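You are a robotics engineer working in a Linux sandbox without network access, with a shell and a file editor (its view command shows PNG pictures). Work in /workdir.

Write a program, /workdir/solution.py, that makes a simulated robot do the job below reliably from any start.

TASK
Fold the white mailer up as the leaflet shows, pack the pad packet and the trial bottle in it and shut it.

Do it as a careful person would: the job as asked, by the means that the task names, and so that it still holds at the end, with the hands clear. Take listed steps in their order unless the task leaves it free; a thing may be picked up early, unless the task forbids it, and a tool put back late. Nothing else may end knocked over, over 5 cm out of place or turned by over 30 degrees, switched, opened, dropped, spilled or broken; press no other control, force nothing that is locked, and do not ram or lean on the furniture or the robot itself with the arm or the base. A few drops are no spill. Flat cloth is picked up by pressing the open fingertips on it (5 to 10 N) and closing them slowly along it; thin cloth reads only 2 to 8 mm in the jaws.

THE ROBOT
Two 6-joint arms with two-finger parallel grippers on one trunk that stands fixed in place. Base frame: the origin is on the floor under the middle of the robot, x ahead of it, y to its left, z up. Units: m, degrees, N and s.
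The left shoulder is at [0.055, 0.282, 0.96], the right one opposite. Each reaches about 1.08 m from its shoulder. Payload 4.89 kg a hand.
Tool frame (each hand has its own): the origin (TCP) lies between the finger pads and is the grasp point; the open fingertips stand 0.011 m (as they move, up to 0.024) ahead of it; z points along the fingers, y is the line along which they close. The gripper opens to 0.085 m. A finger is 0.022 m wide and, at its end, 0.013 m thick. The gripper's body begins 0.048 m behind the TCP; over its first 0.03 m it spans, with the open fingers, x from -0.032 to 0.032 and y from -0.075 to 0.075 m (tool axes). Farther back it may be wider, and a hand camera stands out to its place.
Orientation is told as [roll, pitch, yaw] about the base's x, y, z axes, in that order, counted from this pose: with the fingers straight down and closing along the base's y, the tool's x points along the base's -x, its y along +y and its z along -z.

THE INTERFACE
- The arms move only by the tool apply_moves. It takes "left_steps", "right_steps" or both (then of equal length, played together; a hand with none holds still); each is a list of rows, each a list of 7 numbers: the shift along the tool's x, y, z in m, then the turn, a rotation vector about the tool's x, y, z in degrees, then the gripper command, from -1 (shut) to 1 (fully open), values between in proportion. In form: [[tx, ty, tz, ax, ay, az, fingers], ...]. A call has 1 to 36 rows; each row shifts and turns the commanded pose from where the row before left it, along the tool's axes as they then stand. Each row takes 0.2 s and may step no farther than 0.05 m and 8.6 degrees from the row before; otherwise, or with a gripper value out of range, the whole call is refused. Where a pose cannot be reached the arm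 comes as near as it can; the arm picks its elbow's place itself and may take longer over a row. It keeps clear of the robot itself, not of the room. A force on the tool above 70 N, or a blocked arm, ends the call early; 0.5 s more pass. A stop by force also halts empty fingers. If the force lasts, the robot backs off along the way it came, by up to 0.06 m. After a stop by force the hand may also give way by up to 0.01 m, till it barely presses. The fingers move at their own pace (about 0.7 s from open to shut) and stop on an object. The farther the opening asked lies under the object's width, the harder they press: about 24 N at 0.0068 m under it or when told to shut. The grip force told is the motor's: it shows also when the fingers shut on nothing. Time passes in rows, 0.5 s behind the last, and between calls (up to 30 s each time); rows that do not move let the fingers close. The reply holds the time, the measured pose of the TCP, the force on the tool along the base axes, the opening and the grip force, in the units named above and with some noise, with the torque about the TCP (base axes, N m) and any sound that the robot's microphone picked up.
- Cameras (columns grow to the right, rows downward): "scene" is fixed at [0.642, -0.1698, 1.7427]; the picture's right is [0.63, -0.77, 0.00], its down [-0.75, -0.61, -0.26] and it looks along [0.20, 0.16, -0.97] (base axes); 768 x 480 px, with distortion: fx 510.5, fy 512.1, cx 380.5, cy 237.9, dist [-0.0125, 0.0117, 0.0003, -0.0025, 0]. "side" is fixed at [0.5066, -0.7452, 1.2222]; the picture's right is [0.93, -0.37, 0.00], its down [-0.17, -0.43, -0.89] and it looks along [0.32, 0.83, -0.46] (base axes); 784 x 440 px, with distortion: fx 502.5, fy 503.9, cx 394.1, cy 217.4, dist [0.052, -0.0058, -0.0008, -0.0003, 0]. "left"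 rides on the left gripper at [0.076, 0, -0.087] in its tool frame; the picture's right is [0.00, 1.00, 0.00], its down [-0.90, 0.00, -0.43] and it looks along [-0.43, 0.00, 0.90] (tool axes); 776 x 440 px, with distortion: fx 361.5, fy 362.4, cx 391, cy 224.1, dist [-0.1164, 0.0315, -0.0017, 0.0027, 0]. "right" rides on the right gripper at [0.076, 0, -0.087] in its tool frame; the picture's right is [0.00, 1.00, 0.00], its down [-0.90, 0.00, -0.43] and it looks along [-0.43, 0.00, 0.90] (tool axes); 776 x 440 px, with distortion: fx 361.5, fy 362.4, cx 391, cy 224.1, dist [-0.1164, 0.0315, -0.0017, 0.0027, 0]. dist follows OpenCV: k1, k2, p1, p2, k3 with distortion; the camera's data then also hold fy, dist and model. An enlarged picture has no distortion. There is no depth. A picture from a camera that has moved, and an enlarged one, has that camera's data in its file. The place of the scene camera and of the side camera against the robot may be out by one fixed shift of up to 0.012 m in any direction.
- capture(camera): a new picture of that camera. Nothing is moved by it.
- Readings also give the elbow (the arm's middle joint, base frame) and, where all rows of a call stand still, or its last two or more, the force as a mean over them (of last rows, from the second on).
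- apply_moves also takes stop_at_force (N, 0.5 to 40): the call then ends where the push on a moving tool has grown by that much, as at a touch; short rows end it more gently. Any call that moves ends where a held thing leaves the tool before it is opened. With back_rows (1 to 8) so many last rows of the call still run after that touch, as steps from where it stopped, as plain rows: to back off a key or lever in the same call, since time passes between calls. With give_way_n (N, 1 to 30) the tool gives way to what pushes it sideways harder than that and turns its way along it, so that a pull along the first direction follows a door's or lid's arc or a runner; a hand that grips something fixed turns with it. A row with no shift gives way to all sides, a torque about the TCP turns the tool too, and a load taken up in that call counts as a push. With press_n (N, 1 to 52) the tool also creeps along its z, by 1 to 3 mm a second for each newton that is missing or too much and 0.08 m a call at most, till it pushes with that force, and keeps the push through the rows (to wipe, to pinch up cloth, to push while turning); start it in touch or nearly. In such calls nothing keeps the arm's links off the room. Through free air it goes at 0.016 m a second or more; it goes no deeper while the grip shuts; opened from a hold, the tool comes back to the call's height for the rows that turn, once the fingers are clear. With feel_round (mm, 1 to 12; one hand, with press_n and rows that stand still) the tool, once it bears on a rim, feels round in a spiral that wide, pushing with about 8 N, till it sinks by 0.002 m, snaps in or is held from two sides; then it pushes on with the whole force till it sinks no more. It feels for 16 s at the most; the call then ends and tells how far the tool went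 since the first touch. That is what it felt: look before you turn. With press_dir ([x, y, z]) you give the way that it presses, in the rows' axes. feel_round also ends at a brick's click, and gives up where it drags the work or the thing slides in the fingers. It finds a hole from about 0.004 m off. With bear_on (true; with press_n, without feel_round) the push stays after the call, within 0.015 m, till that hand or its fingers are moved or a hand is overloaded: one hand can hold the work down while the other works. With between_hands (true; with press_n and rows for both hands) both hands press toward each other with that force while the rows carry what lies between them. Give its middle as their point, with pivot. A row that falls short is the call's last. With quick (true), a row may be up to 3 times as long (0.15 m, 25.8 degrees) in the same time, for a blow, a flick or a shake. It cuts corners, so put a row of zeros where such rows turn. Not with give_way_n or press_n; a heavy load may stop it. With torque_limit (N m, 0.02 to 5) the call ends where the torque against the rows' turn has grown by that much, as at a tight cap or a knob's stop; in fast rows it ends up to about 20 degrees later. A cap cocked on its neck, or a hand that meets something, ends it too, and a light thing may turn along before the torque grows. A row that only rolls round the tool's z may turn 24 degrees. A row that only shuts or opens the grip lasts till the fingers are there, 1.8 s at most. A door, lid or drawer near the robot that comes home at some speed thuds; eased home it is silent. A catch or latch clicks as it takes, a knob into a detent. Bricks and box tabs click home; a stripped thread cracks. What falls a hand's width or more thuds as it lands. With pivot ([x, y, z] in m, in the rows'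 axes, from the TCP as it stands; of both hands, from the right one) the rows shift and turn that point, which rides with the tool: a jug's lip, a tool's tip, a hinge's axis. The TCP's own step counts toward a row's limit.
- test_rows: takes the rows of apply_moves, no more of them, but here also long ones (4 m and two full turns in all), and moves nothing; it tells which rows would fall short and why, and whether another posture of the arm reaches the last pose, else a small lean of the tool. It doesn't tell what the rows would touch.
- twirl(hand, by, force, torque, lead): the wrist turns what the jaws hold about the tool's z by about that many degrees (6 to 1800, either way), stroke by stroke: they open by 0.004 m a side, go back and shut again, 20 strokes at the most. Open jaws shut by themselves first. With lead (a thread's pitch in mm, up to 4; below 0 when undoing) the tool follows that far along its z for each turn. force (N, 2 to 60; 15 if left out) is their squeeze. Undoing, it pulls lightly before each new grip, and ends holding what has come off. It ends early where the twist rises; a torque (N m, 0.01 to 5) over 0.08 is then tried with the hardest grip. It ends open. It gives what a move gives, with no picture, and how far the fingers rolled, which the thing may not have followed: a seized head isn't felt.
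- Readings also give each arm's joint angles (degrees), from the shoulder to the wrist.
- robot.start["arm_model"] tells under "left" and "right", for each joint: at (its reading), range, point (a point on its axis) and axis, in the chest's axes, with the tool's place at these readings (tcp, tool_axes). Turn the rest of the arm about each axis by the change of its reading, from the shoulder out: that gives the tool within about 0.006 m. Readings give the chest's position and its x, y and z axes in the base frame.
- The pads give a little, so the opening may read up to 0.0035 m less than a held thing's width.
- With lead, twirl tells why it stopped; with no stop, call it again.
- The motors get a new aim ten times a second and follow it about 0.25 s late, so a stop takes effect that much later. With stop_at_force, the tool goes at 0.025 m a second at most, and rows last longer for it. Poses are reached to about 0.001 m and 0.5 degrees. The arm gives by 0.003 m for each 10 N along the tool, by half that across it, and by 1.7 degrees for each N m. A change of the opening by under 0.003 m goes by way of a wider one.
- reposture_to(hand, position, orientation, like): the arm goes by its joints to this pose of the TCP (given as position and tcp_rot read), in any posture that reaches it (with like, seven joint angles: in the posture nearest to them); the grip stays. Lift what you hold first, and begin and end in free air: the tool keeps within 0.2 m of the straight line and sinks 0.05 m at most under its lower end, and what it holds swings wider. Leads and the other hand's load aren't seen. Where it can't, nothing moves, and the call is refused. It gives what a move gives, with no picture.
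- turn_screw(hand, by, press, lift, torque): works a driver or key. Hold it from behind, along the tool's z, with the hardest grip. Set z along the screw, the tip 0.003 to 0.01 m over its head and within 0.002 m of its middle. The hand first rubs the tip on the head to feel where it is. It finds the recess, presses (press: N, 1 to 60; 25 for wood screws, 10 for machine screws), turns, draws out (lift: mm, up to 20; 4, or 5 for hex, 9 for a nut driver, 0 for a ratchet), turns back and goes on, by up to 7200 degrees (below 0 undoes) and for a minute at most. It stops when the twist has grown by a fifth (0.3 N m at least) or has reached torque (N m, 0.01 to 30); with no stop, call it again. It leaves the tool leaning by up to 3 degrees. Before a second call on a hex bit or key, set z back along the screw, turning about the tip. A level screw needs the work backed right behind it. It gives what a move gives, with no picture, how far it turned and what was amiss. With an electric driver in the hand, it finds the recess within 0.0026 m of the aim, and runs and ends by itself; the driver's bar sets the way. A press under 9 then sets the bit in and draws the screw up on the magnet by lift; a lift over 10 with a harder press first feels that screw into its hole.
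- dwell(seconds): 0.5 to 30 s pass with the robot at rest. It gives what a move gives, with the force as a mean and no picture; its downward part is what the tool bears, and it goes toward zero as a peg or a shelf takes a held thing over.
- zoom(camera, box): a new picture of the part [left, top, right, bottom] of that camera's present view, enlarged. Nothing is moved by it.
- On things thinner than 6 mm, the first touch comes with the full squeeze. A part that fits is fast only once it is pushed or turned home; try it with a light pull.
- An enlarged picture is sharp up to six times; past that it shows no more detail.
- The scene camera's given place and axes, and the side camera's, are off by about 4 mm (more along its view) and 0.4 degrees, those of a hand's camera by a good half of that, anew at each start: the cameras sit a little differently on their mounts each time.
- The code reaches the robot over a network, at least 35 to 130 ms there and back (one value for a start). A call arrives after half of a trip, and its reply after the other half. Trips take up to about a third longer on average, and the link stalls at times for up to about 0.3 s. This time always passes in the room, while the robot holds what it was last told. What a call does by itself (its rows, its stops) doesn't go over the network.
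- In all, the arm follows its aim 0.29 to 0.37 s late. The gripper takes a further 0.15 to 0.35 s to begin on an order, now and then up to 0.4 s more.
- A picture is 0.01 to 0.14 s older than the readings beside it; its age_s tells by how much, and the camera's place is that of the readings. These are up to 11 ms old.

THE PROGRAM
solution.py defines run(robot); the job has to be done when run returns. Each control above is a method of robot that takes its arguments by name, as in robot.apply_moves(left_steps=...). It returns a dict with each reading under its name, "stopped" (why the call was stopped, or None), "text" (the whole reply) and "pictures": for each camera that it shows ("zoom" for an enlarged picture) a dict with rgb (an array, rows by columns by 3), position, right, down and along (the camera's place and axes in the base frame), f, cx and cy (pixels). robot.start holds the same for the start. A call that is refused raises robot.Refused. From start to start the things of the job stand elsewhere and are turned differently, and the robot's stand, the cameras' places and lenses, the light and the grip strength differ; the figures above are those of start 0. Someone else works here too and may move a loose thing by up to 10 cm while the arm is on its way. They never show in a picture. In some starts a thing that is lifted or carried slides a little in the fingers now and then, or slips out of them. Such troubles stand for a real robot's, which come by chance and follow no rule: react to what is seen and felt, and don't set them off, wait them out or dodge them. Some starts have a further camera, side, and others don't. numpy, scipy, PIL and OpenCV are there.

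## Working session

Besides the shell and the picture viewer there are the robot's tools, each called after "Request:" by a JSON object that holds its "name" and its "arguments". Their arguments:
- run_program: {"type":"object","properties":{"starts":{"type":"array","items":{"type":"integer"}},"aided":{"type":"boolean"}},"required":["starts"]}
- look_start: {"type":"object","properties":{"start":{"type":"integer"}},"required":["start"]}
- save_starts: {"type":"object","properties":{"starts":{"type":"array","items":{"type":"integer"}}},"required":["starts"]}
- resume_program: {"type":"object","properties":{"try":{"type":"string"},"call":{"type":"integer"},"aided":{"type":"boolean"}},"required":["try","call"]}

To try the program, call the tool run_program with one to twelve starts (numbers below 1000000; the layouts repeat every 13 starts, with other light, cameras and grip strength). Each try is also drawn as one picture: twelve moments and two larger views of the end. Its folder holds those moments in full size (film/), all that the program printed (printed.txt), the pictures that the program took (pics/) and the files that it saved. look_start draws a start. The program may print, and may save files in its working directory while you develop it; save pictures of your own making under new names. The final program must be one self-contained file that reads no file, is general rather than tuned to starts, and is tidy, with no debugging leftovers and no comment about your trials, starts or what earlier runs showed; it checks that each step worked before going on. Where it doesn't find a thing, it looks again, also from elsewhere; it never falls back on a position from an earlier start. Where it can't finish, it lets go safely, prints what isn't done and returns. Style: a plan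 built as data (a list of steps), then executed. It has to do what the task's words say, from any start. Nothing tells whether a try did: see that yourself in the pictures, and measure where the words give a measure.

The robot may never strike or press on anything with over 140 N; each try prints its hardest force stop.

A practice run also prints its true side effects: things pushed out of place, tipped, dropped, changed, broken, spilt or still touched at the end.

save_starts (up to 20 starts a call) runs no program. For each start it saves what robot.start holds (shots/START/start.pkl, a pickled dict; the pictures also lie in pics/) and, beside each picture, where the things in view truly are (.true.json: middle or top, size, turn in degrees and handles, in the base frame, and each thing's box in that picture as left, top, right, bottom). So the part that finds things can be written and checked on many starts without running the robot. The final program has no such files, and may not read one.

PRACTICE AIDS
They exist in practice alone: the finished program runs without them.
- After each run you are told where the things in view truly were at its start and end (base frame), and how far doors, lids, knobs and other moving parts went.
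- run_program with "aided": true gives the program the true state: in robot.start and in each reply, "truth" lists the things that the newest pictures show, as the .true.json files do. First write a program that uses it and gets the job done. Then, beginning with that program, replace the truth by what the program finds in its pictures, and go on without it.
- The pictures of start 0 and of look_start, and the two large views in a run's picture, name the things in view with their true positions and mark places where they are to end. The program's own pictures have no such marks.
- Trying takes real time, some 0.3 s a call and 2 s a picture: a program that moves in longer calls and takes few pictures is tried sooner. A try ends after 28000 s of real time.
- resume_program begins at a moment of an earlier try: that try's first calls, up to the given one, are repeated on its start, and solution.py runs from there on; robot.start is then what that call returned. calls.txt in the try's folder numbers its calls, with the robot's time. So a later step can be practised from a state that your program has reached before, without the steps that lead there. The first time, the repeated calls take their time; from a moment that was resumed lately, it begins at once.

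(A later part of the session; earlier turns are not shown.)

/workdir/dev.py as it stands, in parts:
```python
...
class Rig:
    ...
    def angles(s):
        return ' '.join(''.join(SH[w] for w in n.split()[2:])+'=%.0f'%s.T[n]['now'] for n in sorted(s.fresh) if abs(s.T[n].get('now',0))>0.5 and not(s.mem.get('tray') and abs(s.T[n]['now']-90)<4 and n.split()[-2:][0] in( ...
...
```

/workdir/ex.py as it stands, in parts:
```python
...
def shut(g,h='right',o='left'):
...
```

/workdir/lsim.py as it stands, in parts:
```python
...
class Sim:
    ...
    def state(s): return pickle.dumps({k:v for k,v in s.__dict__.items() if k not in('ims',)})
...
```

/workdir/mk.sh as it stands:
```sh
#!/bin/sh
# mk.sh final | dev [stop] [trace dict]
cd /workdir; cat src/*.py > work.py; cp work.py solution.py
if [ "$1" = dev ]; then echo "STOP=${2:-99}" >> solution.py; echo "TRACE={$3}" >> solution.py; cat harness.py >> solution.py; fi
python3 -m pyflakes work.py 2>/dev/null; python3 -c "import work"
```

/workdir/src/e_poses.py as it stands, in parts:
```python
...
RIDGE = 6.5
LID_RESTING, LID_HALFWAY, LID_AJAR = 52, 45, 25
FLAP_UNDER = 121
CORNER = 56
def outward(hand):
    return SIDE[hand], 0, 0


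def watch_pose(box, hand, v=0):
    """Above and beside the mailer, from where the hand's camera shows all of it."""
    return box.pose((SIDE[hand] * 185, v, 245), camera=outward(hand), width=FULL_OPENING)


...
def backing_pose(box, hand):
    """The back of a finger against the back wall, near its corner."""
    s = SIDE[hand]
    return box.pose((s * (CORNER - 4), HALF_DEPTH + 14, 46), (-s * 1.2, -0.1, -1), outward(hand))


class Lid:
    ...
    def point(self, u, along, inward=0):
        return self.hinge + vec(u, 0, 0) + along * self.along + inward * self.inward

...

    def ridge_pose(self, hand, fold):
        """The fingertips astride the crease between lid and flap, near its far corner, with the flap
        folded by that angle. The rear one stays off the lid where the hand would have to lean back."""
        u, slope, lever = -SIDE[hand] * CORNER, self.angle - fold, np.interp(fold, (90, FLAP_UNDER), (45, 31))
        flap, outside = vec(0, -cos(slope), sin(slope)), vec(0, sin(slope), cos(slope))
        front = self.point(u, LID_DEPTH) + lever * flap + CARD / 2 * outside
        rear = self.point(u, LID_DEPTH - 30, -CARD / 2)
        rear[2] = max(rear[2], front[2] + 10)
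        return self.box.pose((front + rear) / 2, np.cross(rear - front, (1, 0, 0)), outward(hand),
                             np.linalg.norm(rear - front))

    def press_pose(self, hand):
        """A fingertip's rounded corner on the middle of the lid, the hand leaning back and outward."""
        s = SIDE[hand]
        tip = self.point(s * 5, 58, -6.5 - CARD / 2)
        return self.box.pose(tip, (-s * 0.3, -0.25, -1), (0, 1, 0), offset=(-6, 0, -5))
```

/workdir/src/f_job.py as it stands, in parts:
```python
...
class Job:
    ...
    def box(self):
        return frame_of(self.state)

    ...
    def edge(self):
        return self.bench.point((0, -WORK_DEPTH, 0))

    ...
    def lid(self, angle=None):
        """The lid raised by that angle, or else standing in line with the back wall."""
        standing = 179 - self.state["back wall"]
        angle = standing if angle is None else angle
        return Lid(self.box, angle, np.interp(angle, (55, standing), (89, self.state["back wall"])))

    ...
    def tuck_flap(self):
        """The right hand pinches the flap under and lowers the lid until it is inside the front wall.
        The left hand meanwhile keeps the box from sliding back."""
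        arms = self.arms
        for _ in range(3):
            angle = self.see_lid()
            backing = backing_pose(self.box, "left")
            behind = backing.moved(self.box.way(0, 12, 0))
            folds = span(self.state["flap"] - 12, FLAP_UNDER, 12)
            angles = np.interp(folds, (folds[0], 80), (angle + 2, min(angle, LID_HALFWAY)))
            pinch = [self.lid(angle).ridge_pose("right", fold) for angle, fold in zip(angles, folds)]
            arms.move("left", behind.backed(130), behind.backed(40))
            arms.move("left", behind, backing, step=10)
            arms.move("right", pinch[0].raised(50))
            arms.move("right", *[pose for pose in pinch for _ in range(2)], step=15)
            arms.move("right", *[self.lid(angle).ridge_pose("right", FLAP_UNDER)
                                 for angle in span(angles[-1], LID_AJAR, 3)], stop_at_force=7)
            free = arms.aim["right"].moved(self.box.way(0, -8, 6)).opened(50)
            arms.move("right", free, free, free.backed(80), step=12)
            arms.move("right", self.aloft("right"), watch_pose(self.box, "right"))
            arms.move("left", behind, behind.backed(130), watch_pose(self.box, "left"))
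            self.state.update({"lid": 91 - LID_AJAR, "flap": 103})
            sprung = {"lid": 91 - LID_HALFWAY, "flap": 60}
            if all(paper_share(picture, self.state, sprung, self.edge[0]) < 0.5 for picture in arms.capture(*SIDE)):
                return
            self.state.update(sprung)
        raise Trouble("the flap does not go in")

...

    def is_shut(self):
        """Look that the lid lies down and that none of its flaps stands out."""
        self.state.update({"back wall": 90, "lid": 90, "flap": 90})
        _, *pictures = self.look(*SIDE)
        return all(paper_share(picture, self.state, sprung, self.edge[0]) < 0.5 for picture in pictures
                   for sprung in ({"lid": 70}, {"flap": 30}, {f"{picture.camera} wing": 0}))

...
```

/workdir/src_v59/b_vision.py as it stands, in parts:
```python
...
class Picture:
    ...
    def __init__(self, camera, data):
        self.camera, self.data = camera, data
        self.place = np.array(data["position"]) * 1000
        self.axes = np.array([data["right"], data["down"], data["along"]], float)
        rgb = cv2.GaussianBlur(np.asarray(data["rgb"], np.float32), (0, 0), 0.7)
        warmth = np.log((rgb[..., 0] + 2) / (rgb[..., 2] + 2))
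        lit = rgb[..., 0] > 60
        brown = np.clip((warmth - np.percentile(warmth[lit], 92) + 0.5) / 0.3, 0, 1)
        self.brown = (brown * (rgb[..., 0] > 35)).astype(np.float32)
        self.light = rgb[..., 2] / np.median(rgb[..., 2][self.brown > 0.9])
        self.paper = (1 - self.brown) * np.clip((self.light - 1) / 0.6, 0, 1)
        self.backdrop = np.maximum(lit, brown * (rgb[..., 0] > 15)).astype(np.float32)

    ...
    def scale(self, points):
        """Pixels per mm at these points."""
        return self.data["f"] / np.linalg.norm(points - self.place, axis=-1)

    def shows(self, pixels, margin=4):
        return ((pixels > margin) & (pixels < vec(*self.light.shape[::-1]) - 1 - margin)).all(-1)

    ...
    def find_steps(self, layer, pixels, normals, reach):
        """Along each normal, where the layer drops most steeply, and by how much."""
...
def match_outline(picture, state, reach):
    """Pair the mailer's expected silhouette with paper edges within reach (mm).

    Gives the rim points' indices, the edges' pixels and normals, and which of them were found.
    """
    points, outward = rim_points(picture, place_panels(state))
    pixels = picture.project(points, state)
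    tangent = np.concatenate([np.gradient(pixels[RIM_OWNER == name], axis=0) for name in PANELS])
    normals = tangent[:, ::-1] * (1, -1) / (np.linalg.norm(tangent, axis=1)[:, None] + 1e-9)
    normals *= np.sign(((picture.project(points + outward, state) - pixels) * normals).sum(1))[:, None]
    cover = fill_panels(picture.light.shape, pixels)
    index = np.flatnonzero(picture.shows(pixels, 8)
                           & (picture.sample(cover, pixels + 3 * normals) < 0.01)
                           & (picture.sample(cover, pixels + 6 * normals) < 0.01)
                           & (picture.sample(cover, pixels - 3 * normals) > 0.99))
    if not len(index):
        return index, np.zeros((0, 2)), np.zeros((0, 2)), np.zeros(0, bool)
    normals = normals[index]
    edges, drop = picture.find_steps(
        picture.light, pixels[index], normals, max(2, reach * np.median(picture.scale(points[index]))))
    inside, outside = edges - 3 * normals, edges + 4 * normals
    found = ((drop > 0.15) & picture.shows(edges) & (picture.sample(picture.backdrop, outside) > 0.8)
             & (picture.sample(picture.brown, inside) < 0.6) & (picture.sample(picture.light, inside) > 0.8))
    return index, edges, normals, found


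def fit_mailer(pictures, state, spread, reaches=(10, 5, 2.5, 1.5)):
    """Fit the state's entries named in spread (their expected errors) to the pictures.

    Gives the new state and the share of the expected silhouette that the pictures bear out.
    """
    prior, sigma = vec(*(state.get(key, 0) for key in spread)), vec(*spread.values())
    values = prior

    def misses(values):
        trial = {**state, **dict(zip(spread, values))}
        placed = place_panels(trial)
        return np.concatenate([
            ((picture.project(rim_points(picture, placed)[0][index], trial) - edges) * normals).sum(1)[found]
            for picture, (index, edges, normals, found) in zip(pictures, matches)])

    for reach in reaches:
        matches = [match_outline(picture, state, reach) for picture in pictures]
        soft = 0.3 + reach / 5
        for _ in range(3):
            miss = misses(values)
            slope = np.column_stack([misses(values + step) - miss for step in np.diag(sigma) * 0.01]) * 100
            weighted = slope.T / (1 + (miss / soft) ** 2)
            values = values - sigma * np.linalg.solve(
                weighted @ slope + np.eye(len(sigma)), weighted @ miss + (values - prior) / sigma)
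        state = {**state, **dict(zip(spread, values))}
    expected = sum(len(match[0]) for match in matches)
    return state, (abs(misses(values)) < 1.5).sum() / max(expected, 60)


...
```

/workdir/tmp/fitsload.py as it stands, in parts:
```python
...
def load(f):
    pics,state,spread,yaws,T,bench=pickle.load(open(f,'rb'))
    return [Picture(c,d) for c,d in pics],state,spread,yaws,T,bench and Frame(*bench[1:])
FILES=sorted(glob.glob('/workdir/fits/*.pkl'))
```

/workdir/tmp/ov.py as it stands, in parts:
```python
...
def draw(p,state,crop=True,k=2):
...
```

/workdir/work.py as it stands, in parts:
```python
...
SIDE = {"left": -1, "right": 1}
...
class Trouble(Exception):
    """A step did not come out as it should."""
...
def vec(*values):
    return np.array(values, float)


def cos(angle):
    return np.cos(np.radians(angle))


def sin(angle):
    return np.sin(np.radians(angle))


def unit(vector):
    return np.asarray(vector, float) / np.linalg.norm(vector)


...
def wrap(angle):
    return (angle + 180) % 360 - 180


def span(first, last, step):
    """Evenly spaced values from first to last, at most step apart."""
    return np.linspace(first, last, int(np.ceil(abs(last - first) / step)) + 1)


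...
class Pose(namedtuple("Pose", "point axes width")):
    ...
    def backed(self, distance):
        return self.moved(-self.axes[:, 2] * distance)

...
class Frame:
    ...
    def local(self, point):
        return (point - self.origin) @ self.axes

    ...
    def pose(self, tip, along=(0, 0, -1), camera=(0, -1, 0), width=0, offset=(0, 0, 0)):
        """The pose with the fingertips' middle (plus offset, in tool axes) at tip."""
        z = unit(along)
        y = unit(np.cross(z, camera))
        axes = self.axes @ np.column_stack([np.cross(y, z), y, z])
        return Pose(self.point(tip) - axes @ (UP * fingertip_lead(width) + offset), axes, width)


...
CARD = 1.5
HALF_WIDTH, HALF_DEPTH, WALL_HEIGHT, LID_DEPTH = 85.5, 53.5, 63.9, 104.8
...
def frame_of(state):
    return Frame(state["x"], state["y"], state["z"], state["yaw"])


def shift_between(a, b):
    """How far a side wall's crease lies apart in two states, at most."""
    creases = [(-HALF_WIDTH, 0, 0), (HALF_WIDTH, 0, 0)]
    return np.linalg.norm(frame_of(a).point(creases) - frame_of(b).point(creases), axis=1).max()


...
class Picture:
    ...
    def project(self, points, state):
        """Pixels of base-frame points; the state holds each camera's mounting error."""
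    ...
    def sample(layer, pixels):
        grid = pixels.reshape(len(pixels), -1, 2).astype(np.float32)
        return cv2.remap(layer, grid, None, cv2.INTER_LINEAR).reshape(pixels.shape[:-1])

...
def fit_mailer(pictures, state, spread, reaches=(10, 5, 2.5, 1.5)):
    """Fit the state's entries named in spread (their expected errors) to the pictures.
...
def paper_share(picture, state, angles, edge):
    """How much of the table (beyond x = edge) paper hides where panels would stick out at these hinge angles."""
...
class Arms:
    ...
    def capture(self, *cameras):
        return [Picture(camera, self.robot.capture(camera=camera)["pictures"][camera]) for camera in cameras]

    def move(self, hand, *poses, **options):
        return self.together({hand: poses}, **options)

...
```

```bash
cd /workdir; python3 - <<'E'
p='src/e_poses.py'; s=open(p).read()
s=s.replace('''    """The back of a finger against the back wall, near its corner."""
    s = SIDE[hand]
    return box.pose((s * (CORNER - 4), HALF_DEPTH + 14, 46), (-s * 1.2, -0.1, -1), outward(hand))
''','''    """The back of a fingertip against the back wall, near its corner."""
    s = SIDE[hand]
    return box.pose((s * (CORNER + 6), HALF_DEPTH + 12.5, 51), (-s * 1.2, -0.4, -1), outward(hand))
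''')
s=s.replace("rear = self.point(u, LID_DEPTH - 30, -CARD / 2)","rear = self.press_point(hand)")
i=s.index('    def press_pose')
s=s[:i]+'''    def press_pose(self, hand, width=68):
        """The rear fingertip on the lid, the other one out in front of the box."""
        tip = self.press_point(hand) - vec(0, cos(28), sin(28)) * width / 2
        return self.box.pose(tip, (0, sin(28), -cos(28)), outward(hand), width)
'''
s=s.replace('''    def ridge_pose(''','''    def press_point(self, hand):
        return self.point(-SIDE[hand] * CORNER, LID_DEPTH - 30, -CARD / 2)

    def ridge_pose(''')
s=s.replace("FLAP_UNDER = 121","FLAP_UNDER = 118").replace("52, 45, 25","52, 45, 24")
open(p,'w').write(s)
p='src/f_job.py'; s=open(p).read()
i=s.index('            arms.move("right", *[self.lid(angle).ridge_pose("right", FLAP_UNDER)'); j=s.index('    def is_shut(self):')
s=s[:i]+'''            lids = [self.lid(angle) for angle in span(angles[-1], LID_AJAR, 3)]
            landed = arms.move("right", *[lid.ridge_pose("right", FLAP_UNDER) for lid in lids], stop_at_force=7)
            if not landed:
                arms.move("right", *[lids[-1].press_pose("right", width) for width in (38, 44, 50, 56, 62, 68, 68)])
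            arms.move("left", behind, behind.backed(130), watch_pose(self.box, "left"))
            self.state.update({"lid": 91 - LID_AJAR, "flap": 100})
            if not landed and paper_share(*arms.capture("right"), self.state, {"flap": 60}, self.edge[0]) < 0.5:
                return
            clear = self.lid(65).press_pose("right")
            arms.move("right", clear, clear.backed(70), step=10)
            self.state.update({"lid": 91 - LID_HALFWAY, "flap": 65})
        raise Trouble("the flap does not go in")

    def press_lid(self):
        """Press the lid down until it stays shut."""
        arms = self.arms
        for first in (LID_AJAR, LID_HALFWAY, LID_HALFWAY):
            presses = [self.lid(angle).press_pose("right") for angle in span(first, -2.5, 3)]
            arms.move("right", presses[0])
            arms.move("right", *presses, stop_at_force=12)
            arms.move("right", arms.aim["right"].backed(120), step=20)
            if self.is_shut():
                return
        raise Trouble("the lid does not stay down")

'''+s[j:]
s=s.replace('''            arms.move("left", behind.backed(130), behind.backed(40))''','''            arms.move("left", behind.backed(110), behind.backed(40))''').replace('''behind, behind.backed(130), watch''','''behind, behind.backed(110), watch''')
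open(p,'w').write(s)
E
./mk.sh final; for a in 0.688 0.59; do python3 tmp/lid.py $a 2>&1 | sed -n '/== tuck the flap/,/== square/p' | sed '2d' | cut -c1-200 | grep -v 'touched:  $'; done; grep -h "^== 29" runs/060_*/log.txt | cut -c1-40;  python3 steps.py 60 2>&1 | tail -12 | cut -c1-200; cat steps.py
```

```text
== tuck the flap in
 L1343 [789.4  18.4] -91.2 B=89 lid=47 fl=113 Lw=87 Rw=91     touched: R:pada>tuck 3.2; L:backb>Bw 3.1; R:padb>lid 3.1; 
 L1345 [789.4  18.5] -91.1 B=89 lid=67 fl=113 Lw=87 Rw=91     touched: L:backb>Bw 2.9; R:pada>tuck 3.0; R:padb>lid 0.6; 
 L1347 [789.1  18.5] -90.9 B=90 lid=67 fl=97 Lw=87 Rw=91     touched: L:backb>Bw 2.4; R:pada>tuck 2.8; R:padb>lid 0.4; 
 L1348 [789.1  18.5] -90.9 B=89 lid=67 fl=96 Lw=87 Rw=91     touched: R:padb>lid 0.2; 
== press the lid shut
 L1362 [789.1  18.5] -90.9 B=89 lid=67 fl=96 Lw=87 Rw=91     touched: R:padb>lid 0.2; 
 L1363 [789.   18.5] -90.8 B=89 lid=93 fl=86 Lw=87 Rw=91     touched: R:padb>lid 2.0; 
== square the box up
== tuck the flap in
 L1343 [691.6  18.2] -91.2 B=89 lid=47 fl=113 Lw=87 Rw=91     touched: R:pada>tuck 3.2; L:backb>Bw 3.1; R:padb>lid 3.1; 
 L1345 [691.6  18.3] -91.1 B=89 lid=67 fl=113 Lw=87 Rw=91     touched: L:backb>Bw 2.9; R:pada>tuck 3.0; R:padb>lid 0.3; 
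 L1347 [691.3  18.3] -90.9 B=90 lid=67 fl=97 Lw=87 Rw=91     touched: L:backb>Bw 2.4; R:pada>tuck 2.8; R:padb>lid 0.4; 
 L1348 [691.3  18.3] -90.9 B=89 lid=67 fl=96 Lw=87 Rw=91     touched: R:padb>lid 0.2; 
== press the lid shut
 L1362 [691.3  18.3] -90.9 B=89 lid=67 fl=96 Lw=87 Rw=91     touched: R:padb>lid 0.3; 
 L1363 [691.2  18.3] -90.9 B=89 lid=93 fl=86 Lw=87 Rw=91     touched: R:padb>lid 1.3; 
== square the box up
== 29 tuck the flap in  call 329 t=615.4
== 29 tuck the flap in  call 343 t=627.9
== 29 tuck the flap in  call 329 t=591.2
== 29 tuck the flap in  call 328 t=600.2
== 29 tuck the flap in  call 343 t=630.6
== 29 tuck the flap in  call 335 t=597.5
== 29 tuck the flap in  call 335 t=610.1
== 29 tuck the flap in  call 350 t=629.9
060_start119
060_start128
060_start114
060_start5
060_start107
060_start116
060_start122
060_start125
import sys,glob,re
for run in glob.glob('/workdir/runs/%03d_*'%int(sys.argv[1])):
    C=[l.split() for l in open(run+'/calls.txt') if 'dwell' in l]; out=[]
    for l in open(run+'/printed.txt'):
        m=re.match(r'== (\d+) .* t=([\d.]+)',l)
        if m: out.append('%s:%s'%(m[1],min(C,key=lambda c:abs(float(c[1])-float(m[2])))[0]))
    print(run.split('/')[-1],*out)
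```

```bash
cd /workdir; cat > sum.py <<'E'
import sys,glob,re
# per run: calls per step vs the usual, stops, forces, failures
for run in sorted(glob.glob('/workdir/runs/%03d_*'%int(sys.argv[1]))):
    try: L=open(run+'/log.txt').read().split('\n')
    except OSError: continue
    step=-1; ev={}; fits={}; worst=(0,)
    for l in L:
        m=re.match(r'== (\d+)',l)
        if m: step=int(m[1]); continue
        e=None
        if l.startswith('   stop'): e='left' if 'held thing' in l else 'touch' if 'changed' in l else l[8:60]
        if l.startswith('   force'): e='F%.0f'%max(abs(float(x)) for x in re.findall(r'-?\d+\.\d*',l))
        if l.startswith('   share') and float(l.split()[1])>0.25: e='sh'+l.split()[1]
        if l.startswith('FAILED'): e=l[:90]
        m=re.match(r'   fit #(\d+) q=([\d.]+).*err \[(.*?)\]',l)
        if m: fits.setdefault(step,{}); k=fits[step].get(m[1]); fits[step][m[1]]=max(k or (0,),(float(m[2]),[float(x) for x in m[3].split()]))
        if e and not (step in(9,13) and (e=='left' or e[0]=='F' and e[1].isdigit() and int(e[1:])<40)): ev.setdefault(step,[]).append(e)
    for st,F in fits.items():
        for q,er in F.values():
            if st>1 and (max(map(abs,er[:2]))>3.5 or abs(er[2])>1.8 or q<0.42): ev.setdefault(st,[]).append('q%.2f%s'%(q,[round(x) for x in er]))
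    print(run.split('/')[-1][4:],'looks',''.join(str(min(9,len(fits.get(i,[])))) for i in range(33)),' '.join('%d:%s'%(k,','.join(v)) for k,v in sorted(ev.items()) if k<int((sys.argv[2:]or[99])[0])).replace(', ',' '))
E
python3 sum.py 60 29; sed -i 's#/printed.txt#/log.txt#' steps.py
```

```text
start107 looks 120021110211120033120120000013000 17:touch
start114 looks 120051110311120033130120000013000 9:q0.19[40 0 0],q0.39[2 0 0] 16:touch 17:touch 19:q0.33[1 0 0]
start116 looks 120041110211120033120120000013000 4:F13 5:F15,F15 16:touch 17:touch
start119 looks 120051110211120033120130000013000 5:F16,F15,F17 13:q0.40[1 -1 0] 16:touch 17:touch 22:q0.34[0 -1 0]
start122 looks 120041110211120033120120000013000 13:q0.28[-1 -1 0] 16:touch 17:touch 22:q0.38[0 0 0] 23:left
start125 looks 120031110211120033120120000013000 2:touch 13:q0.36[2 0 0] 16:touch 17:touch 22:q0.39[1 -1 0]
start128 looks 120031110211120033120120000013000 3:touch 4:F14 16:touch 17:touch
start5 looks 120041110211120033120120000013000 4:F13 5:F15,F16 16:touch 17:touch 22:q0.41[1 -1 1]
```

```bash
cd /workdir; sed -n '/== 7/,/== 10/p' runs/060_start114/log.txt | cut -c1-150; sed -n '/== 2 /,/== 3 /p' runs/060_start125/log.txt | cut -c1-130;  sed -n '/== 3 /,/== 4 /p' runs/060_start128/log.txt | cut -c1-130; cat tmp/fitsload.py tmp/ov.py | cut -c1-220
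```

```text
== 7 fold the left front ear in  call 115 t=194.0 real=347 drift [1.3 1.8 0.5] [-0.  -0.1  1.5] w 84.7 2.0
   fit #121 q=0.46 [760.1  -0.2 739.9 -89.9] {'back wall': 79} err [1.2 0.1 0.1] tilt 1 | Bw=80 Fw=89 LBe=84 LFe=85
   fit #121 q=0.46 [760.1  -0.2 739.9 -89.9] {'back wall': 79} err [1.2 0.1 0.1] tilt 1 | Bw=80 Fw=89 LBe=84 LFe=85
   fit #121 q=0.46 [760.1  -0.2 739.9 -89.9] {'back wall': 79} err [1.2 0.1 0.1] tilt 1 | Bw=80 Fw=89 LBe=84 LFe=85
   fit #121 q=0.46 [760.1  -0.2 739.9 -89.9] {'back wall': 79} err [1.2 0.1 0.1] tilt 1 | Bw=80 Fw=89 LBe=84 LFe=85
   fit #121 q=0.46 [760.1  -0.2 739.9 -89.9] {'back wall': 79} err [1.2 0.1 0.1] tilt 1 | Bw=80 Fw=89 LBe=84 LFe=85
   share 0.00 left left front ear
== 8 draw the box to the table's edge  call 122 t=210.1 real=378 drift [1.1 0.9 0.2] [-0.1 -0.2  1.2] w 85.4 2.0
== 9 fold and lock the left side wall  call 124 t=213.9 real=385 drift [1.1 0.9 0.2] [0.9 0.3 1. ] w 85.4 2.0
   fit #127 q=0.49 [706.7  -1.2 739.9 -90. ] {'back wall': 79} err [ 1.2 -0.3  0. ] tilt 0 | Bw=80 Fw=89 LBe=84 LFe=85
   fit #127 q=0.49 [706.7  -1.2 739.9 -90. ] {'back wall': 79} err [ 1.2 -0.3  0. ] tilt 0 | Bw=80 Fw=89 LBe=84 LFe=85
   fit #127 q=0.49 [706.7  -1.2 739.9 -90. ] {'back wall': 79} err [ 1.2 -0.3  0. ] tilt 0 | Bw=80 Fw=89 LBe=84 LFe=85
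   fit #127 q=0.49 [706.7  -1.2 739.9 -90. ] {'back wall': 79} err [ 1.2 -0.3  0. ] tilt 0 | Bw=80 Fw=89 LBe=84 LFe=85
   fit #127 q=0.49 [706.7  -1.2 739.9 -90. ] {'back wall': 79} err [ 1.2 -0.3  0. ] tilt 0 | Bw=80 Fw=89 LBe=84 LFe=85
   heard 144 click, click
   fit #151 q=0.19 [706.3  -2.5 739.9 -90. ] {'back wall': 79} err [3.5 0.3 0. ] tilt 1 | Bw=87 Fw=89 LBe=84 LFe=90 Liw=92 Lwt=89
   fit #151 q=0.18 [706.3  -2.6 739.9 -90. ] {'back wall': 79} err [ 3.6  0.3 -0. ] tilt 1 | Bw=87 Fw=89 LBe=84 LFe=90 Liw=92 Lwt=89
   fit #151 q=0.19 [706.3  -2.5 739.9 -90. ] {'back wall': 79} err [ 3.5  0.3 -0. ] tilt 1 | Bw=87 Fw=89 LBe=84 LFe=90 Liw=92 Lwt=89
   fit #151 q=0.19 [706.  -38.9 739.9 -90.4] {'back wall': 82} err [39.9  0.3 -0.4] tilt 1 | Bw=87 Fw=89 LBe=84 LFe=90 Liw=92 Lwt=89
   fit #151 q=0.19 [706.3  -2.5 739.9 -90. ] {'back wall': 79} err [ 3.5  0.3 -0. ] tilt 1 | Bw=87 Fw=89 LBe=84 LFe=90 Liw=92 Lwt=89
   fit #154 q=0.39 [706.   -0.5 739.9 -89.9] {'back wall': 87} err [ 1.5 -0.   0.1] tilt 1 | Bw=87 Fw=89 LBe=84 LFe=90 Liw=92 Lwt=89
   fit #154 q=0.39 [705.9  -0.5 739.9 -89.9] {'back wall': 87} err [ 1.5 -0.1  0.1] tilt 1 | Bw=87 Fw=89 LBe=84 LFe=90 Liw=92 Lwt=89
   fit #154 q=0.39 [706.   -0.4 739.9 -89.9] {'back wall': 87} err [ 1.4 -0.   0.1] tilt 1 | Bw=87 Fw=89 LBe=84 LFe=90 Liw=92 Lwt=89
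   fit #154 q=0.26 [705.8 -39.2 739.9 -90.1] {'back wall': 87} err [40.2 -0.2 -0.1] tilt 1 | Bw=87 Fw=89 LBe=84 LFe=90 Liw=92 Lwt=89
   fit #154 q=0.39 [706.   -0.4 739.9 -89.9] {'back wall': 87} err [ 1.4 -0.   0.1] tilt 1 | Bw=87 Fw=89 LBe=84 LFe=90 Liw=92 Lwt=89
   share 0.00 left left outer wall
== 10 change hands  call 155 t=271.6 real=518 drift [0.7 1.  0. ] [-0.6 -0.3  1.5] w 84.7 2.0
== 2 put the pad packet out of the way  call 24 t=29.5 real=60 drift [-0.3 -0.5  0.4] [ 0.3  0.4 -1.3] w 85.0 85.1
   saw scene pad packet [856.9 280.2] [-0.8 -1.6] 0.2
   saw scene trial bottle [ 778.7 -390.2] [-0.2 -0.4] -0.7
   saw left pad packet [857.9 281.1] [ 0.4 -1.2] 0.2
   saw scene trial bottle [ 778.5 -390.1] [-0.3 -0.4] -0.7
   saw scene pad packet [766.8 282.9] [ 0.3 -1.3] -1.0
   saw left pad packet [767.1 283.3] [ 0.7 -1.1] -0.6
   stop 50 stopped in row 8 (left hand): the force on the tool changed by as much as was asked; the commanded pose now li
   saw scene pad packet [856.7 378.8] [ 0.7 -1.2] 0.0
   saw scene trial bottle [ 778.7 -390.2] [-0.2 -0.4] -0.7
== 3 put the trial bottle out of the way  call 57 t=74.2 real=124 drift [0.7 0.2 0.2] [ 0.7  0.4 -0.3] w 85.3 85.1
== 3 put the trial bottle out of the way  call 43 t=54.4 real=95 drift [-0.7  2.2  0.3] [ 1.5 -1.  -1.1] w 85.3 85.3
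   saw scene trial bottle [ 739.8 -337.7] [-0.7  0.7] -0.4
   saw scene pad packet [695.7 380.8] [-1.3 -0.2] 0.0
   saw right trial bottle [ 739.4 -336.3] [-0.5 -0.6] 0.1
   stop 55 stopped in row 8 (right hand): the force on the tool changed by as much as was asked; the commanded pose now l
   saw scene trial bottle [ 737.4 -380.8] [-0.4  0.8] 0.0
   saw scene pad packet [695.7 380.8] [-1.3 -0.2] 0.0
== 4 lay the blank ready and grasp its front wall  call 62 t=77.3 real=126 drift [-1.1  1.3  0. ] [-0.4  0.7  0.8] w 85.3 85.2
import sys,glob,pickle,os
sys.path.insert(0,'/workdir'); sys.path.insert(0,'/workdir/tmp')
from ov import *
def load(f):
    pics,state,spread,yaws,T,bench=pickle.load(open(f,'rb'))
    return [Picture(c,d) for c,d in pics],state,spread,yaws,T,bench and Frame(*bench[1:])
FILES=sorted(glob.glob('/workdir/fits/*.pkl'))
import sys,glob,json,pickle,os
sys.path.insert(0,'/workdir')
from work import *
from PIL import Image
def pic(f):
    d=json.load(open(f[:-4]+'.json')); d['rgb']=np.array(Image.open(f).convert('RGB'))
    return Picture(f[:-4].split('_')[-1],d)
def draw(p,state,crop=True,k=2):
    idx,edges,normals,found=match_outline(p,state,1.5)
    px=p.project(rim_points(p,place_panels(state))[0],state)
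    im=cv2.resize(p.data['rgb'],None,fx=k,fy=k,interpolation=cv2.INTER_CUBIC)
    miss=abs(((px[idx]-edges)*normals).sum(1))
    for q,f,m in zip(px[idx],found,miss):
        cv2.circle(im,tuple(np.int32(q*k+k/2)),2,(0,255,0) if f and m<1.5 else (0,0,255) if f else (255,0,0),-1)
    if crop:
        a=np.clip(px.min(0)-25,0,None).astype(int)*k; b=(px.max(0)+25).astype(int)*k; im=im[a[1]:b[1],a[0]:b[0]]
    return im
def laststate():
    f=sorted(glob.glob('/workdir/states2/*.pkl'),key=os.path.getmtime)[-1]; return pickle.load(open(f,'rb'))[2]['state']
def side_by_side(ims,h=600):
    Image.fromarray(np.hstack([cv2.resize(m,(int(m.shape[1]*h/m.shape[0]),h)) for m in ims])).save('/workdir/tmp/m.png')
```

```bash
cd /workdir; cat > tmp/ev.py <<'E'
from fitsload import *
import multiprocessing as mp
def one(f):
    pics,state,spread,yaws,T,bench=load(f)
    m=T.get('white mailer')
    if not m or not state.get('front wall'): return None
    s,q=fit_mailer(pics,state,spread); F=frame_of(s)
    err=np.r_[-F.local(np.array(m['centre'])*1000)[:2],wrap(s['yaw']-m['yaw'])]
    wrong=max(fit_mailer(pics,{**state,'y':state['y']+d},spread,(16,12,8,5,2.5,1.5)) [1] if False else 0 for d in (35,))
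    kind=('held' if spread['x']<1 else 'lid' if state.get('lid') else 'open')+''.join(p.camera[0] for p in pics[1:])
    return f,kind,q,err,shift_between(state,{'x':m['centre'][0]*1000,'y':m['centre'][1]*1000,'z':state['z'],'yaw':m['yaw']})
if __name__=='__main__':
    with mp.Pool(2) as p: R=[r for r in p.map(one,FILES) if r]
    pickle.dump(R,open('/workdir/tmp/ev.pkl','wb')); np.set_printoptions(precision=1,suppress=True)
    for k in sorted({r[1] for r in R}):
        S=[r for r in R if r[1]==k and r[4]<12]; E=np.array([r[3] for r in S]); Q=np.array([r[2] for r in S])
        print(k,len(S),'q',np.percentile(Q,(0,5,25,50,90)).round(2).tolist(),'mean',E.mean(0),'sd',E.std(0),'max',abs(E).max(0))
E
cd tmp; time OMP_NUM_THREADS=1 python3 ev.py; python3 - <<'E'
from fitsload import *
R=sorted(pickle.load(open('ev.pkl','rb')),key=lambda r:r[2]); R=[r for r in R if r[4]<12]
ims=[]
for r in R[:2]+[r for r in R if r[1].startswith('open')][:2]:
    pics,state,spread,yaws,T,bench=load(r[0]); s,q=fit_mailer(pics,state,spread); print(r[1:],[p.camera for p in pics])
    ims.append(np.hstack([cv2.resize(draw(p,s),(400,400)) for p in pics[:2]]))
Image.fromarray(np.vstack([np.hstack(ims[:2]),np.hstack(ims[2:])])).save('m.png')
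E
```

```text
heldl 116 q [0.17, 0.39, 0.55, 0.65, 0.78] mean [ 0.  -0.3  0. ] sd [0.8 0.4 0.3] max [3.5 1.1 0.7]
heldr 101 q [0.28, 0.44, 0.53, 0.56, 0.64] mean [-0.  -0.1 -0.1] sd [0.8 0.4 0.3] max [2.3 1.  0.8]
lidlr 51 q [0.43, 0.5, 0.59, 0.66, 0.76] mean [-0.2 -0.2 -0.1] sd [2.1 1.1 0.4] max [10.8  4.   0.7]
open 2 q [0.88, 0.88, 0.88, 0.88, 0.89] mean [-0.6 -1.2  0.6] sd [0.1 0.  0. ] max [0.6 1.2 0.6]
openl 53 q [0.33, 0.42, 0.51, 0.6, 0.73] mean [ 0.7 -0.4 -0. ] sd [0.8 1.4 0.4] max [2.4 3.8 1. ]
openlr 115 q [0.46, 0.5, 0.56, 0.59, 0.75] mean [ 0.4 -0.5 -0.1] sd [0.8 0.8 0.3] max [1.7 2.  0.9]
openr 57 q [0.34, 0.4, 0.48, 0.55, 0.71] mean [ 0.3 -0.3 -0.1] sd [0.9 1.3 0.4] max [2.  2.9 1. ]
('heldl', np.float64(0.17216117216117216), array([ 1.57828456, -0.15268715, -0.38857754]), np.float64(1.1013089810551593)) ['scene', 'left']
('heldl', np.float64(0.1851400730816078), array([3.49265496e+00, 3.01532312e-01, 9.06804934e-04]), np.float64(2.1910666597085373)) ['scene', 'left']
('openl', np.float64(0.3292517006802721), array([1.33386035, 0.22665483, 0.12853885]), np.float64(0.3531020137771061)) ['scene', 'left']
('openr', np.float64(0.34101941747572817), array([ 0.49943362, -1.33390927,  0.47547376]), np.float64(2.7037967943163608)) ['scene', 'right']
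real	0m32.718s
user	0m58.340s
sys	0m3.629s
```

View /workdir/tmp/m.png

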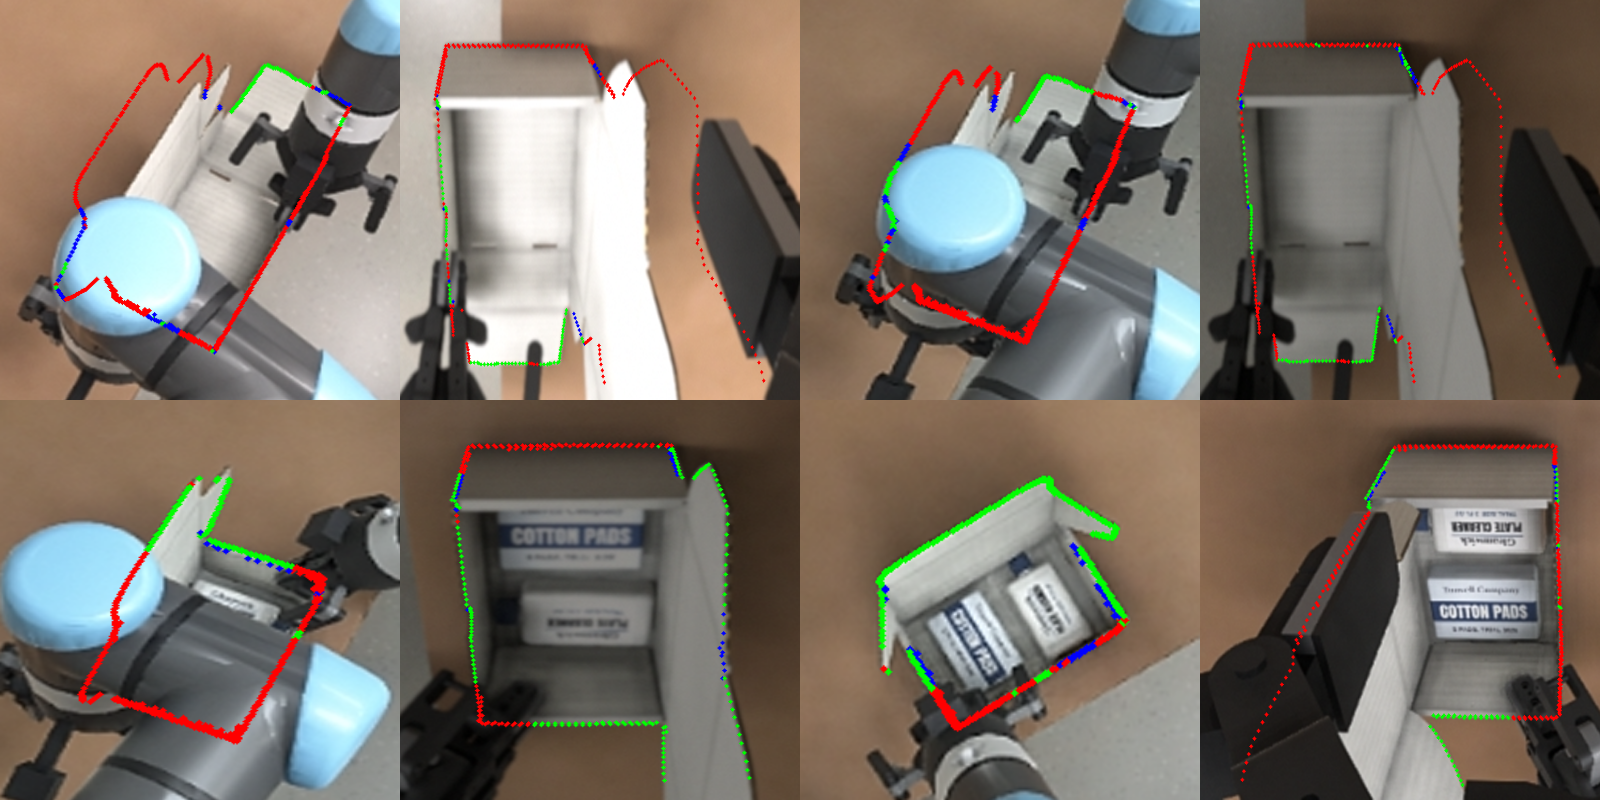

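```bash
cd /workdir/tmp; python3 - <<'E'
from fitsload import *
np.set_printoptions(precision=2,suppress=True,linewidth=200)
R=[r for r in pickle.load(open('ev.pkl','rb')) if r[1] in('openlr','lidlr') and r[4]<12]
rows=[]
for r in R[::9]:
    pics,state,spread,yaws,T,bench=load(r[0]); m=T['white mailer']; s,q=fit_mailer(pics,state,spread)
    p=pics[1]; rgb=cv2.GaussianBlur(np.asarray(p.data['rgb'],np.float32),(0,0),0.7); w=np.log((rgb[...,0]+2)/(rgb[...,2]+2))
    pts=frame_of(s).point([(-86.3,v,0) for v in range(-30,31,5)]); px=p.project(pts,s); n=unit(p.project(frame_of(s).point([(-96,0,0)]),s)[0]-px[6])
    off=np.array([-8,-5,-3,-1.5,0,1.5,3,5,8]); P=px[:,None]+n*off[:,None]
    print('L',p.sample(p.light,P).mean(0),'W',p.sample(w,P).mean(0)-np.percentile(w[rgb[...,0]>60],92))
E
```

```text
L [0.89 0.74 0.63 0.55 0.6  0.65 0.68 0.71 0.76] W [-0.35 -0.33 -0.29 -0.19 -0.15 -0.12 -0.11 -0.1  -0.08]
L [1.27 1.14 1.01 0.87 0.79 0.85 0.9  0.95 1.01] W [-0.38 -0.39 -0.38 -0.34 -0.24 -0.16 -0.12 -0.11 -0.1 ]
L [1.1  1.01 0.9  0.8  0.69 0.7  0.74 0.76 0.78] W [-0.37 -0.38 -0.38 -0.36 -0.28 -0.2  -0.14 -0.12 -0.1 ]
L [0.89 0.77 0.67 0.63 0.71 0.84 0.91 0.94 0.97] W [-0.27 -0.27 -0.25 -0.21 -0.18 -0.16 -0.15 -0.13 -0.12]
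L [1.23 1.09 0.99 0.87 0.79 0.86 0.9  0.95 0.99] W [-0.37 -0.37 -0.37 -0.34 -0.24 -0.17 -0.13 -0.11 -0.1 ]
L [1.15 1.04 0.94 0.82 0.73 0.74 0.76 0.78 0.8 ] W [-0.38 -0.39 -0.4  -0.36 -0.26 -0.17 -0.13 -0.12 -0.1 ]
L [0.85 0.71 0.61 0.52 0.61 0.67 0.7  0.73 0.75] W [-0.31 -0.3  -0.26 -0.16 -0.13 -0.11 -0.1  -0.1  -0.09]
L [0.91 0.78 0.67 0.62 0.71 0.82 0.88 0.93 0.98] W [-0.29 -0.29 -0.27 -0.22 -0.2  -0.17 -0.15 -0.13 -0.11]
L [0.91 0.8  0.7  0.61 0.6  0.7  0.73 0.77 0.79] W [-0.32 -0.33 -0.32 -0.27 -0.19 -0.15 -0.11 -0.1  -0.08]
L [0.9  0.78 0.68 0.57 0.61 0.68 0.69 0.71 0.73] W [-0.34 -0.35 -0.33 -0.25 -0.17 -0.13 -0.11 -0.1  -0.09]
L [0.85 0.73 0.65 0.54 0.57 0.63 0.66 0.71 0.74] W [-0.32 -0.32 -0.3  -0.21 -0.14 -0.11 -0.1  -0.11 -0.09]
L [1.31 1.18 1.04 0.91 0.84 0.88 0.91 0.95 0.99] W [-0.39 -0.4  -0.39 -0.34 -0.24 -0.16 -0.12 -0.1  -0.09]
L [1.31 1.17 1.06 0.94 0.88 0.91 0.94 0.95 0.99] W [-0.39 -0.4  -0.39 -0.33 -0.23 -0.15 -0.12 -0.1  -0.08]
L [1.06 0.94 0.83 0.74 0.67 0.85 0.96 0.99 1.03] W [-0.32 -0.34 -0.33 -0.3  -0.21 -0.18 -0.15 -0.13 -0.12]
L [1.06 0.94 0.8  0.69 0.66 0.74 0.81 0.87 0.92] W [-0.37 -0.38 -0.36 -0.3  -0.21 -0.15 -0.12 -0.11 -0.1 ]
L [1.06 0.95 0.83 0.69 0.68 0.75 0.76 0.79 0.82] W [-0.36 -0.37 -0.36 -0.29 -0.2  -0.16 -0.12 -0.11 -0.09]
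L [0.95 0.83 0.73 0.63 0.67 0.74 0.76 0.79 0.81] W [-0.34 -0.34 -0.33 -0.25 -0.17 -0.13 -0.11 -0.12 -0.1 ]
L [1.16 1.05 0.92 0.79 0.77 0.85 0.89 0.91 0.94] W [-0.37 -0.38 -0.37 -0.31 -0.22 -0.16 -0.12 -0.1  -0.08]
L [1.09 0.97 0.88 0.75 0.77 0.91 0.93 0.95 0.97] W [-0.35 -0.36 -0.36 -0.29 -0.19 -0.15 -0.12 -0.11 -0.1 ]
```

```bash
cd /workdir; python3 - <<'E'
p='src/b_vision.py'; s=open(p).read()
s=s.replace('''        warmth = np.log((rgb[..., 0] + 2) / (rgb[..., 2] + 2))
''','''        warmth = np.log((rgb[..., 0] + 2) / (rgb[..., 2] + 2))
        self.coolness = cv2.GaussianBlur(-warmth, (0, 0), 1)
''')
old=s[s.index('    normals = normals[index]\n'):s.index('def fit_mailer')]
new='''    pixels, normals = pixels[index], normals[index]
    reach = max(2, reach * np.median(picture.scale(points[index])))

    def beside(layer, edges, distance):
        return picture.sample(layer, edges + distance * normals)

    edges, drop = picture.find_steps(picture.light, pixels, normals, reach)
    lit = ((drop > 0.15) & (beside(picture.backdrop, edges, 4) > 0.8)
           & (beside(picture.brown, edges, -3) < 0.6) & (beside(picture.light, edges, -3) > 0.8))
    # Paper in shade is no lighter than the table, and differs from it only in hue.
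    hues = picture.find_steps(picture.coolness, pixels, normals, reach)[0]
    shaded = ((beside(picture.coolness, hues, -4) - beside(picture.coolness, hues, 4) > 0.12)
              & (beside(picture.brown, hues, 5) > 0.8) & (abs(beside(picture.light, hues, -4) - 0.9) < 0.35))
    edges[shaded] = hues[shaded]
    return index, edges, normals, (lit | shaded) & picture.shows(edges)


'''
s=s.replace(old,new); open(p,'w').write(s)
p='tmp/ev.py'; s=open(p).read()
s=s.replace("""    wrong=max(fit_mailer(pics,{**state,'y':state['y']+d},spread,(16,12,8,5,2.5,1.5)) [1] if False else 0 for d in (35,))
""","""    w,wrong=fit_mailer(pics,{**s,'y':s['y']+40},spread); wrong*=shift_between(w,s)>15
""").replace("m['yaw']})\n","m['yaw']}),wrong\n").replace("abs(E).max(0))","abs(E).max(0),'wrong',np.percentile([r[5] for r in S],(50,95,100)).round(2).tolist(),'gap',min(r[2]-r[5] for r in S).round(2))")
open(p,'w').write(s)
E
./mk.sh final; cd tmp; OMP_NUM_THREADS=1 python3 ev.py
```

```text
heldl 116 q [0.22, 0.41, 0.57, 0.66, 0.78] mean [-0.  -0.3  0. ] sd [0.7 0.4 0.3] max [1.9 1.1 0.7] wrong [0.26, 0.39, 0.41] gap 0.09
heldr 101 q [0.31, 0.45, 0.54, 0.58, 0.64] mean [-0.  -0.1 -0.1] sd [0.8 0.4 0.3] max [2.  0.9 0.8] wrong [0.24, 0.33, 0.4] gap 0.14
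lidlr 51 q [0.47, 0.62, 0.72, 0.78, 0.85] mean [ 0.6 -0.2 -0.1] sd [0.5 1.1 0.4] max [1.8 3.8 0.8] wrong [0.32, 0.47, 0.52] gap 0.25
open 2 q [0.93, 0.93, 0.93, 0.93, 0.93] mean [-0.6 -1.6  0.6] sd [0.1 0.  0. ] max [0.6 1.7 0.6] wrong [0.33, 0.33, 0.33] gap 0.59
openl 53 q [0.41, 0.52, 0.61, 0.68, 0.83] mean [ 0.3 -1.  -0. ] sd [0.6 0.8 0.4] max [1.6 2.9 0.9] wrong [0.3, 0.37, 0.42] gap 0.15
openlr 115 q [0.5, 0.62, 0.7, 0.77, 0.85] mean [ 0.5 -0.7 -0.1] sd [0.6 0.8 0.3] max [1.7 2.3 1. ] wrong [0.27, 0.35, 0.38] gap 0.28
openr 57 q [0.5, 0.52, 0.61, 0.68, 0.84] mean [ 0.8 -0.8 -0. ] sd [0.8 1.  0.4] max [2.  2.7 1. ] wrong [0.3, 0.41, 0.5] gap 0.19
```

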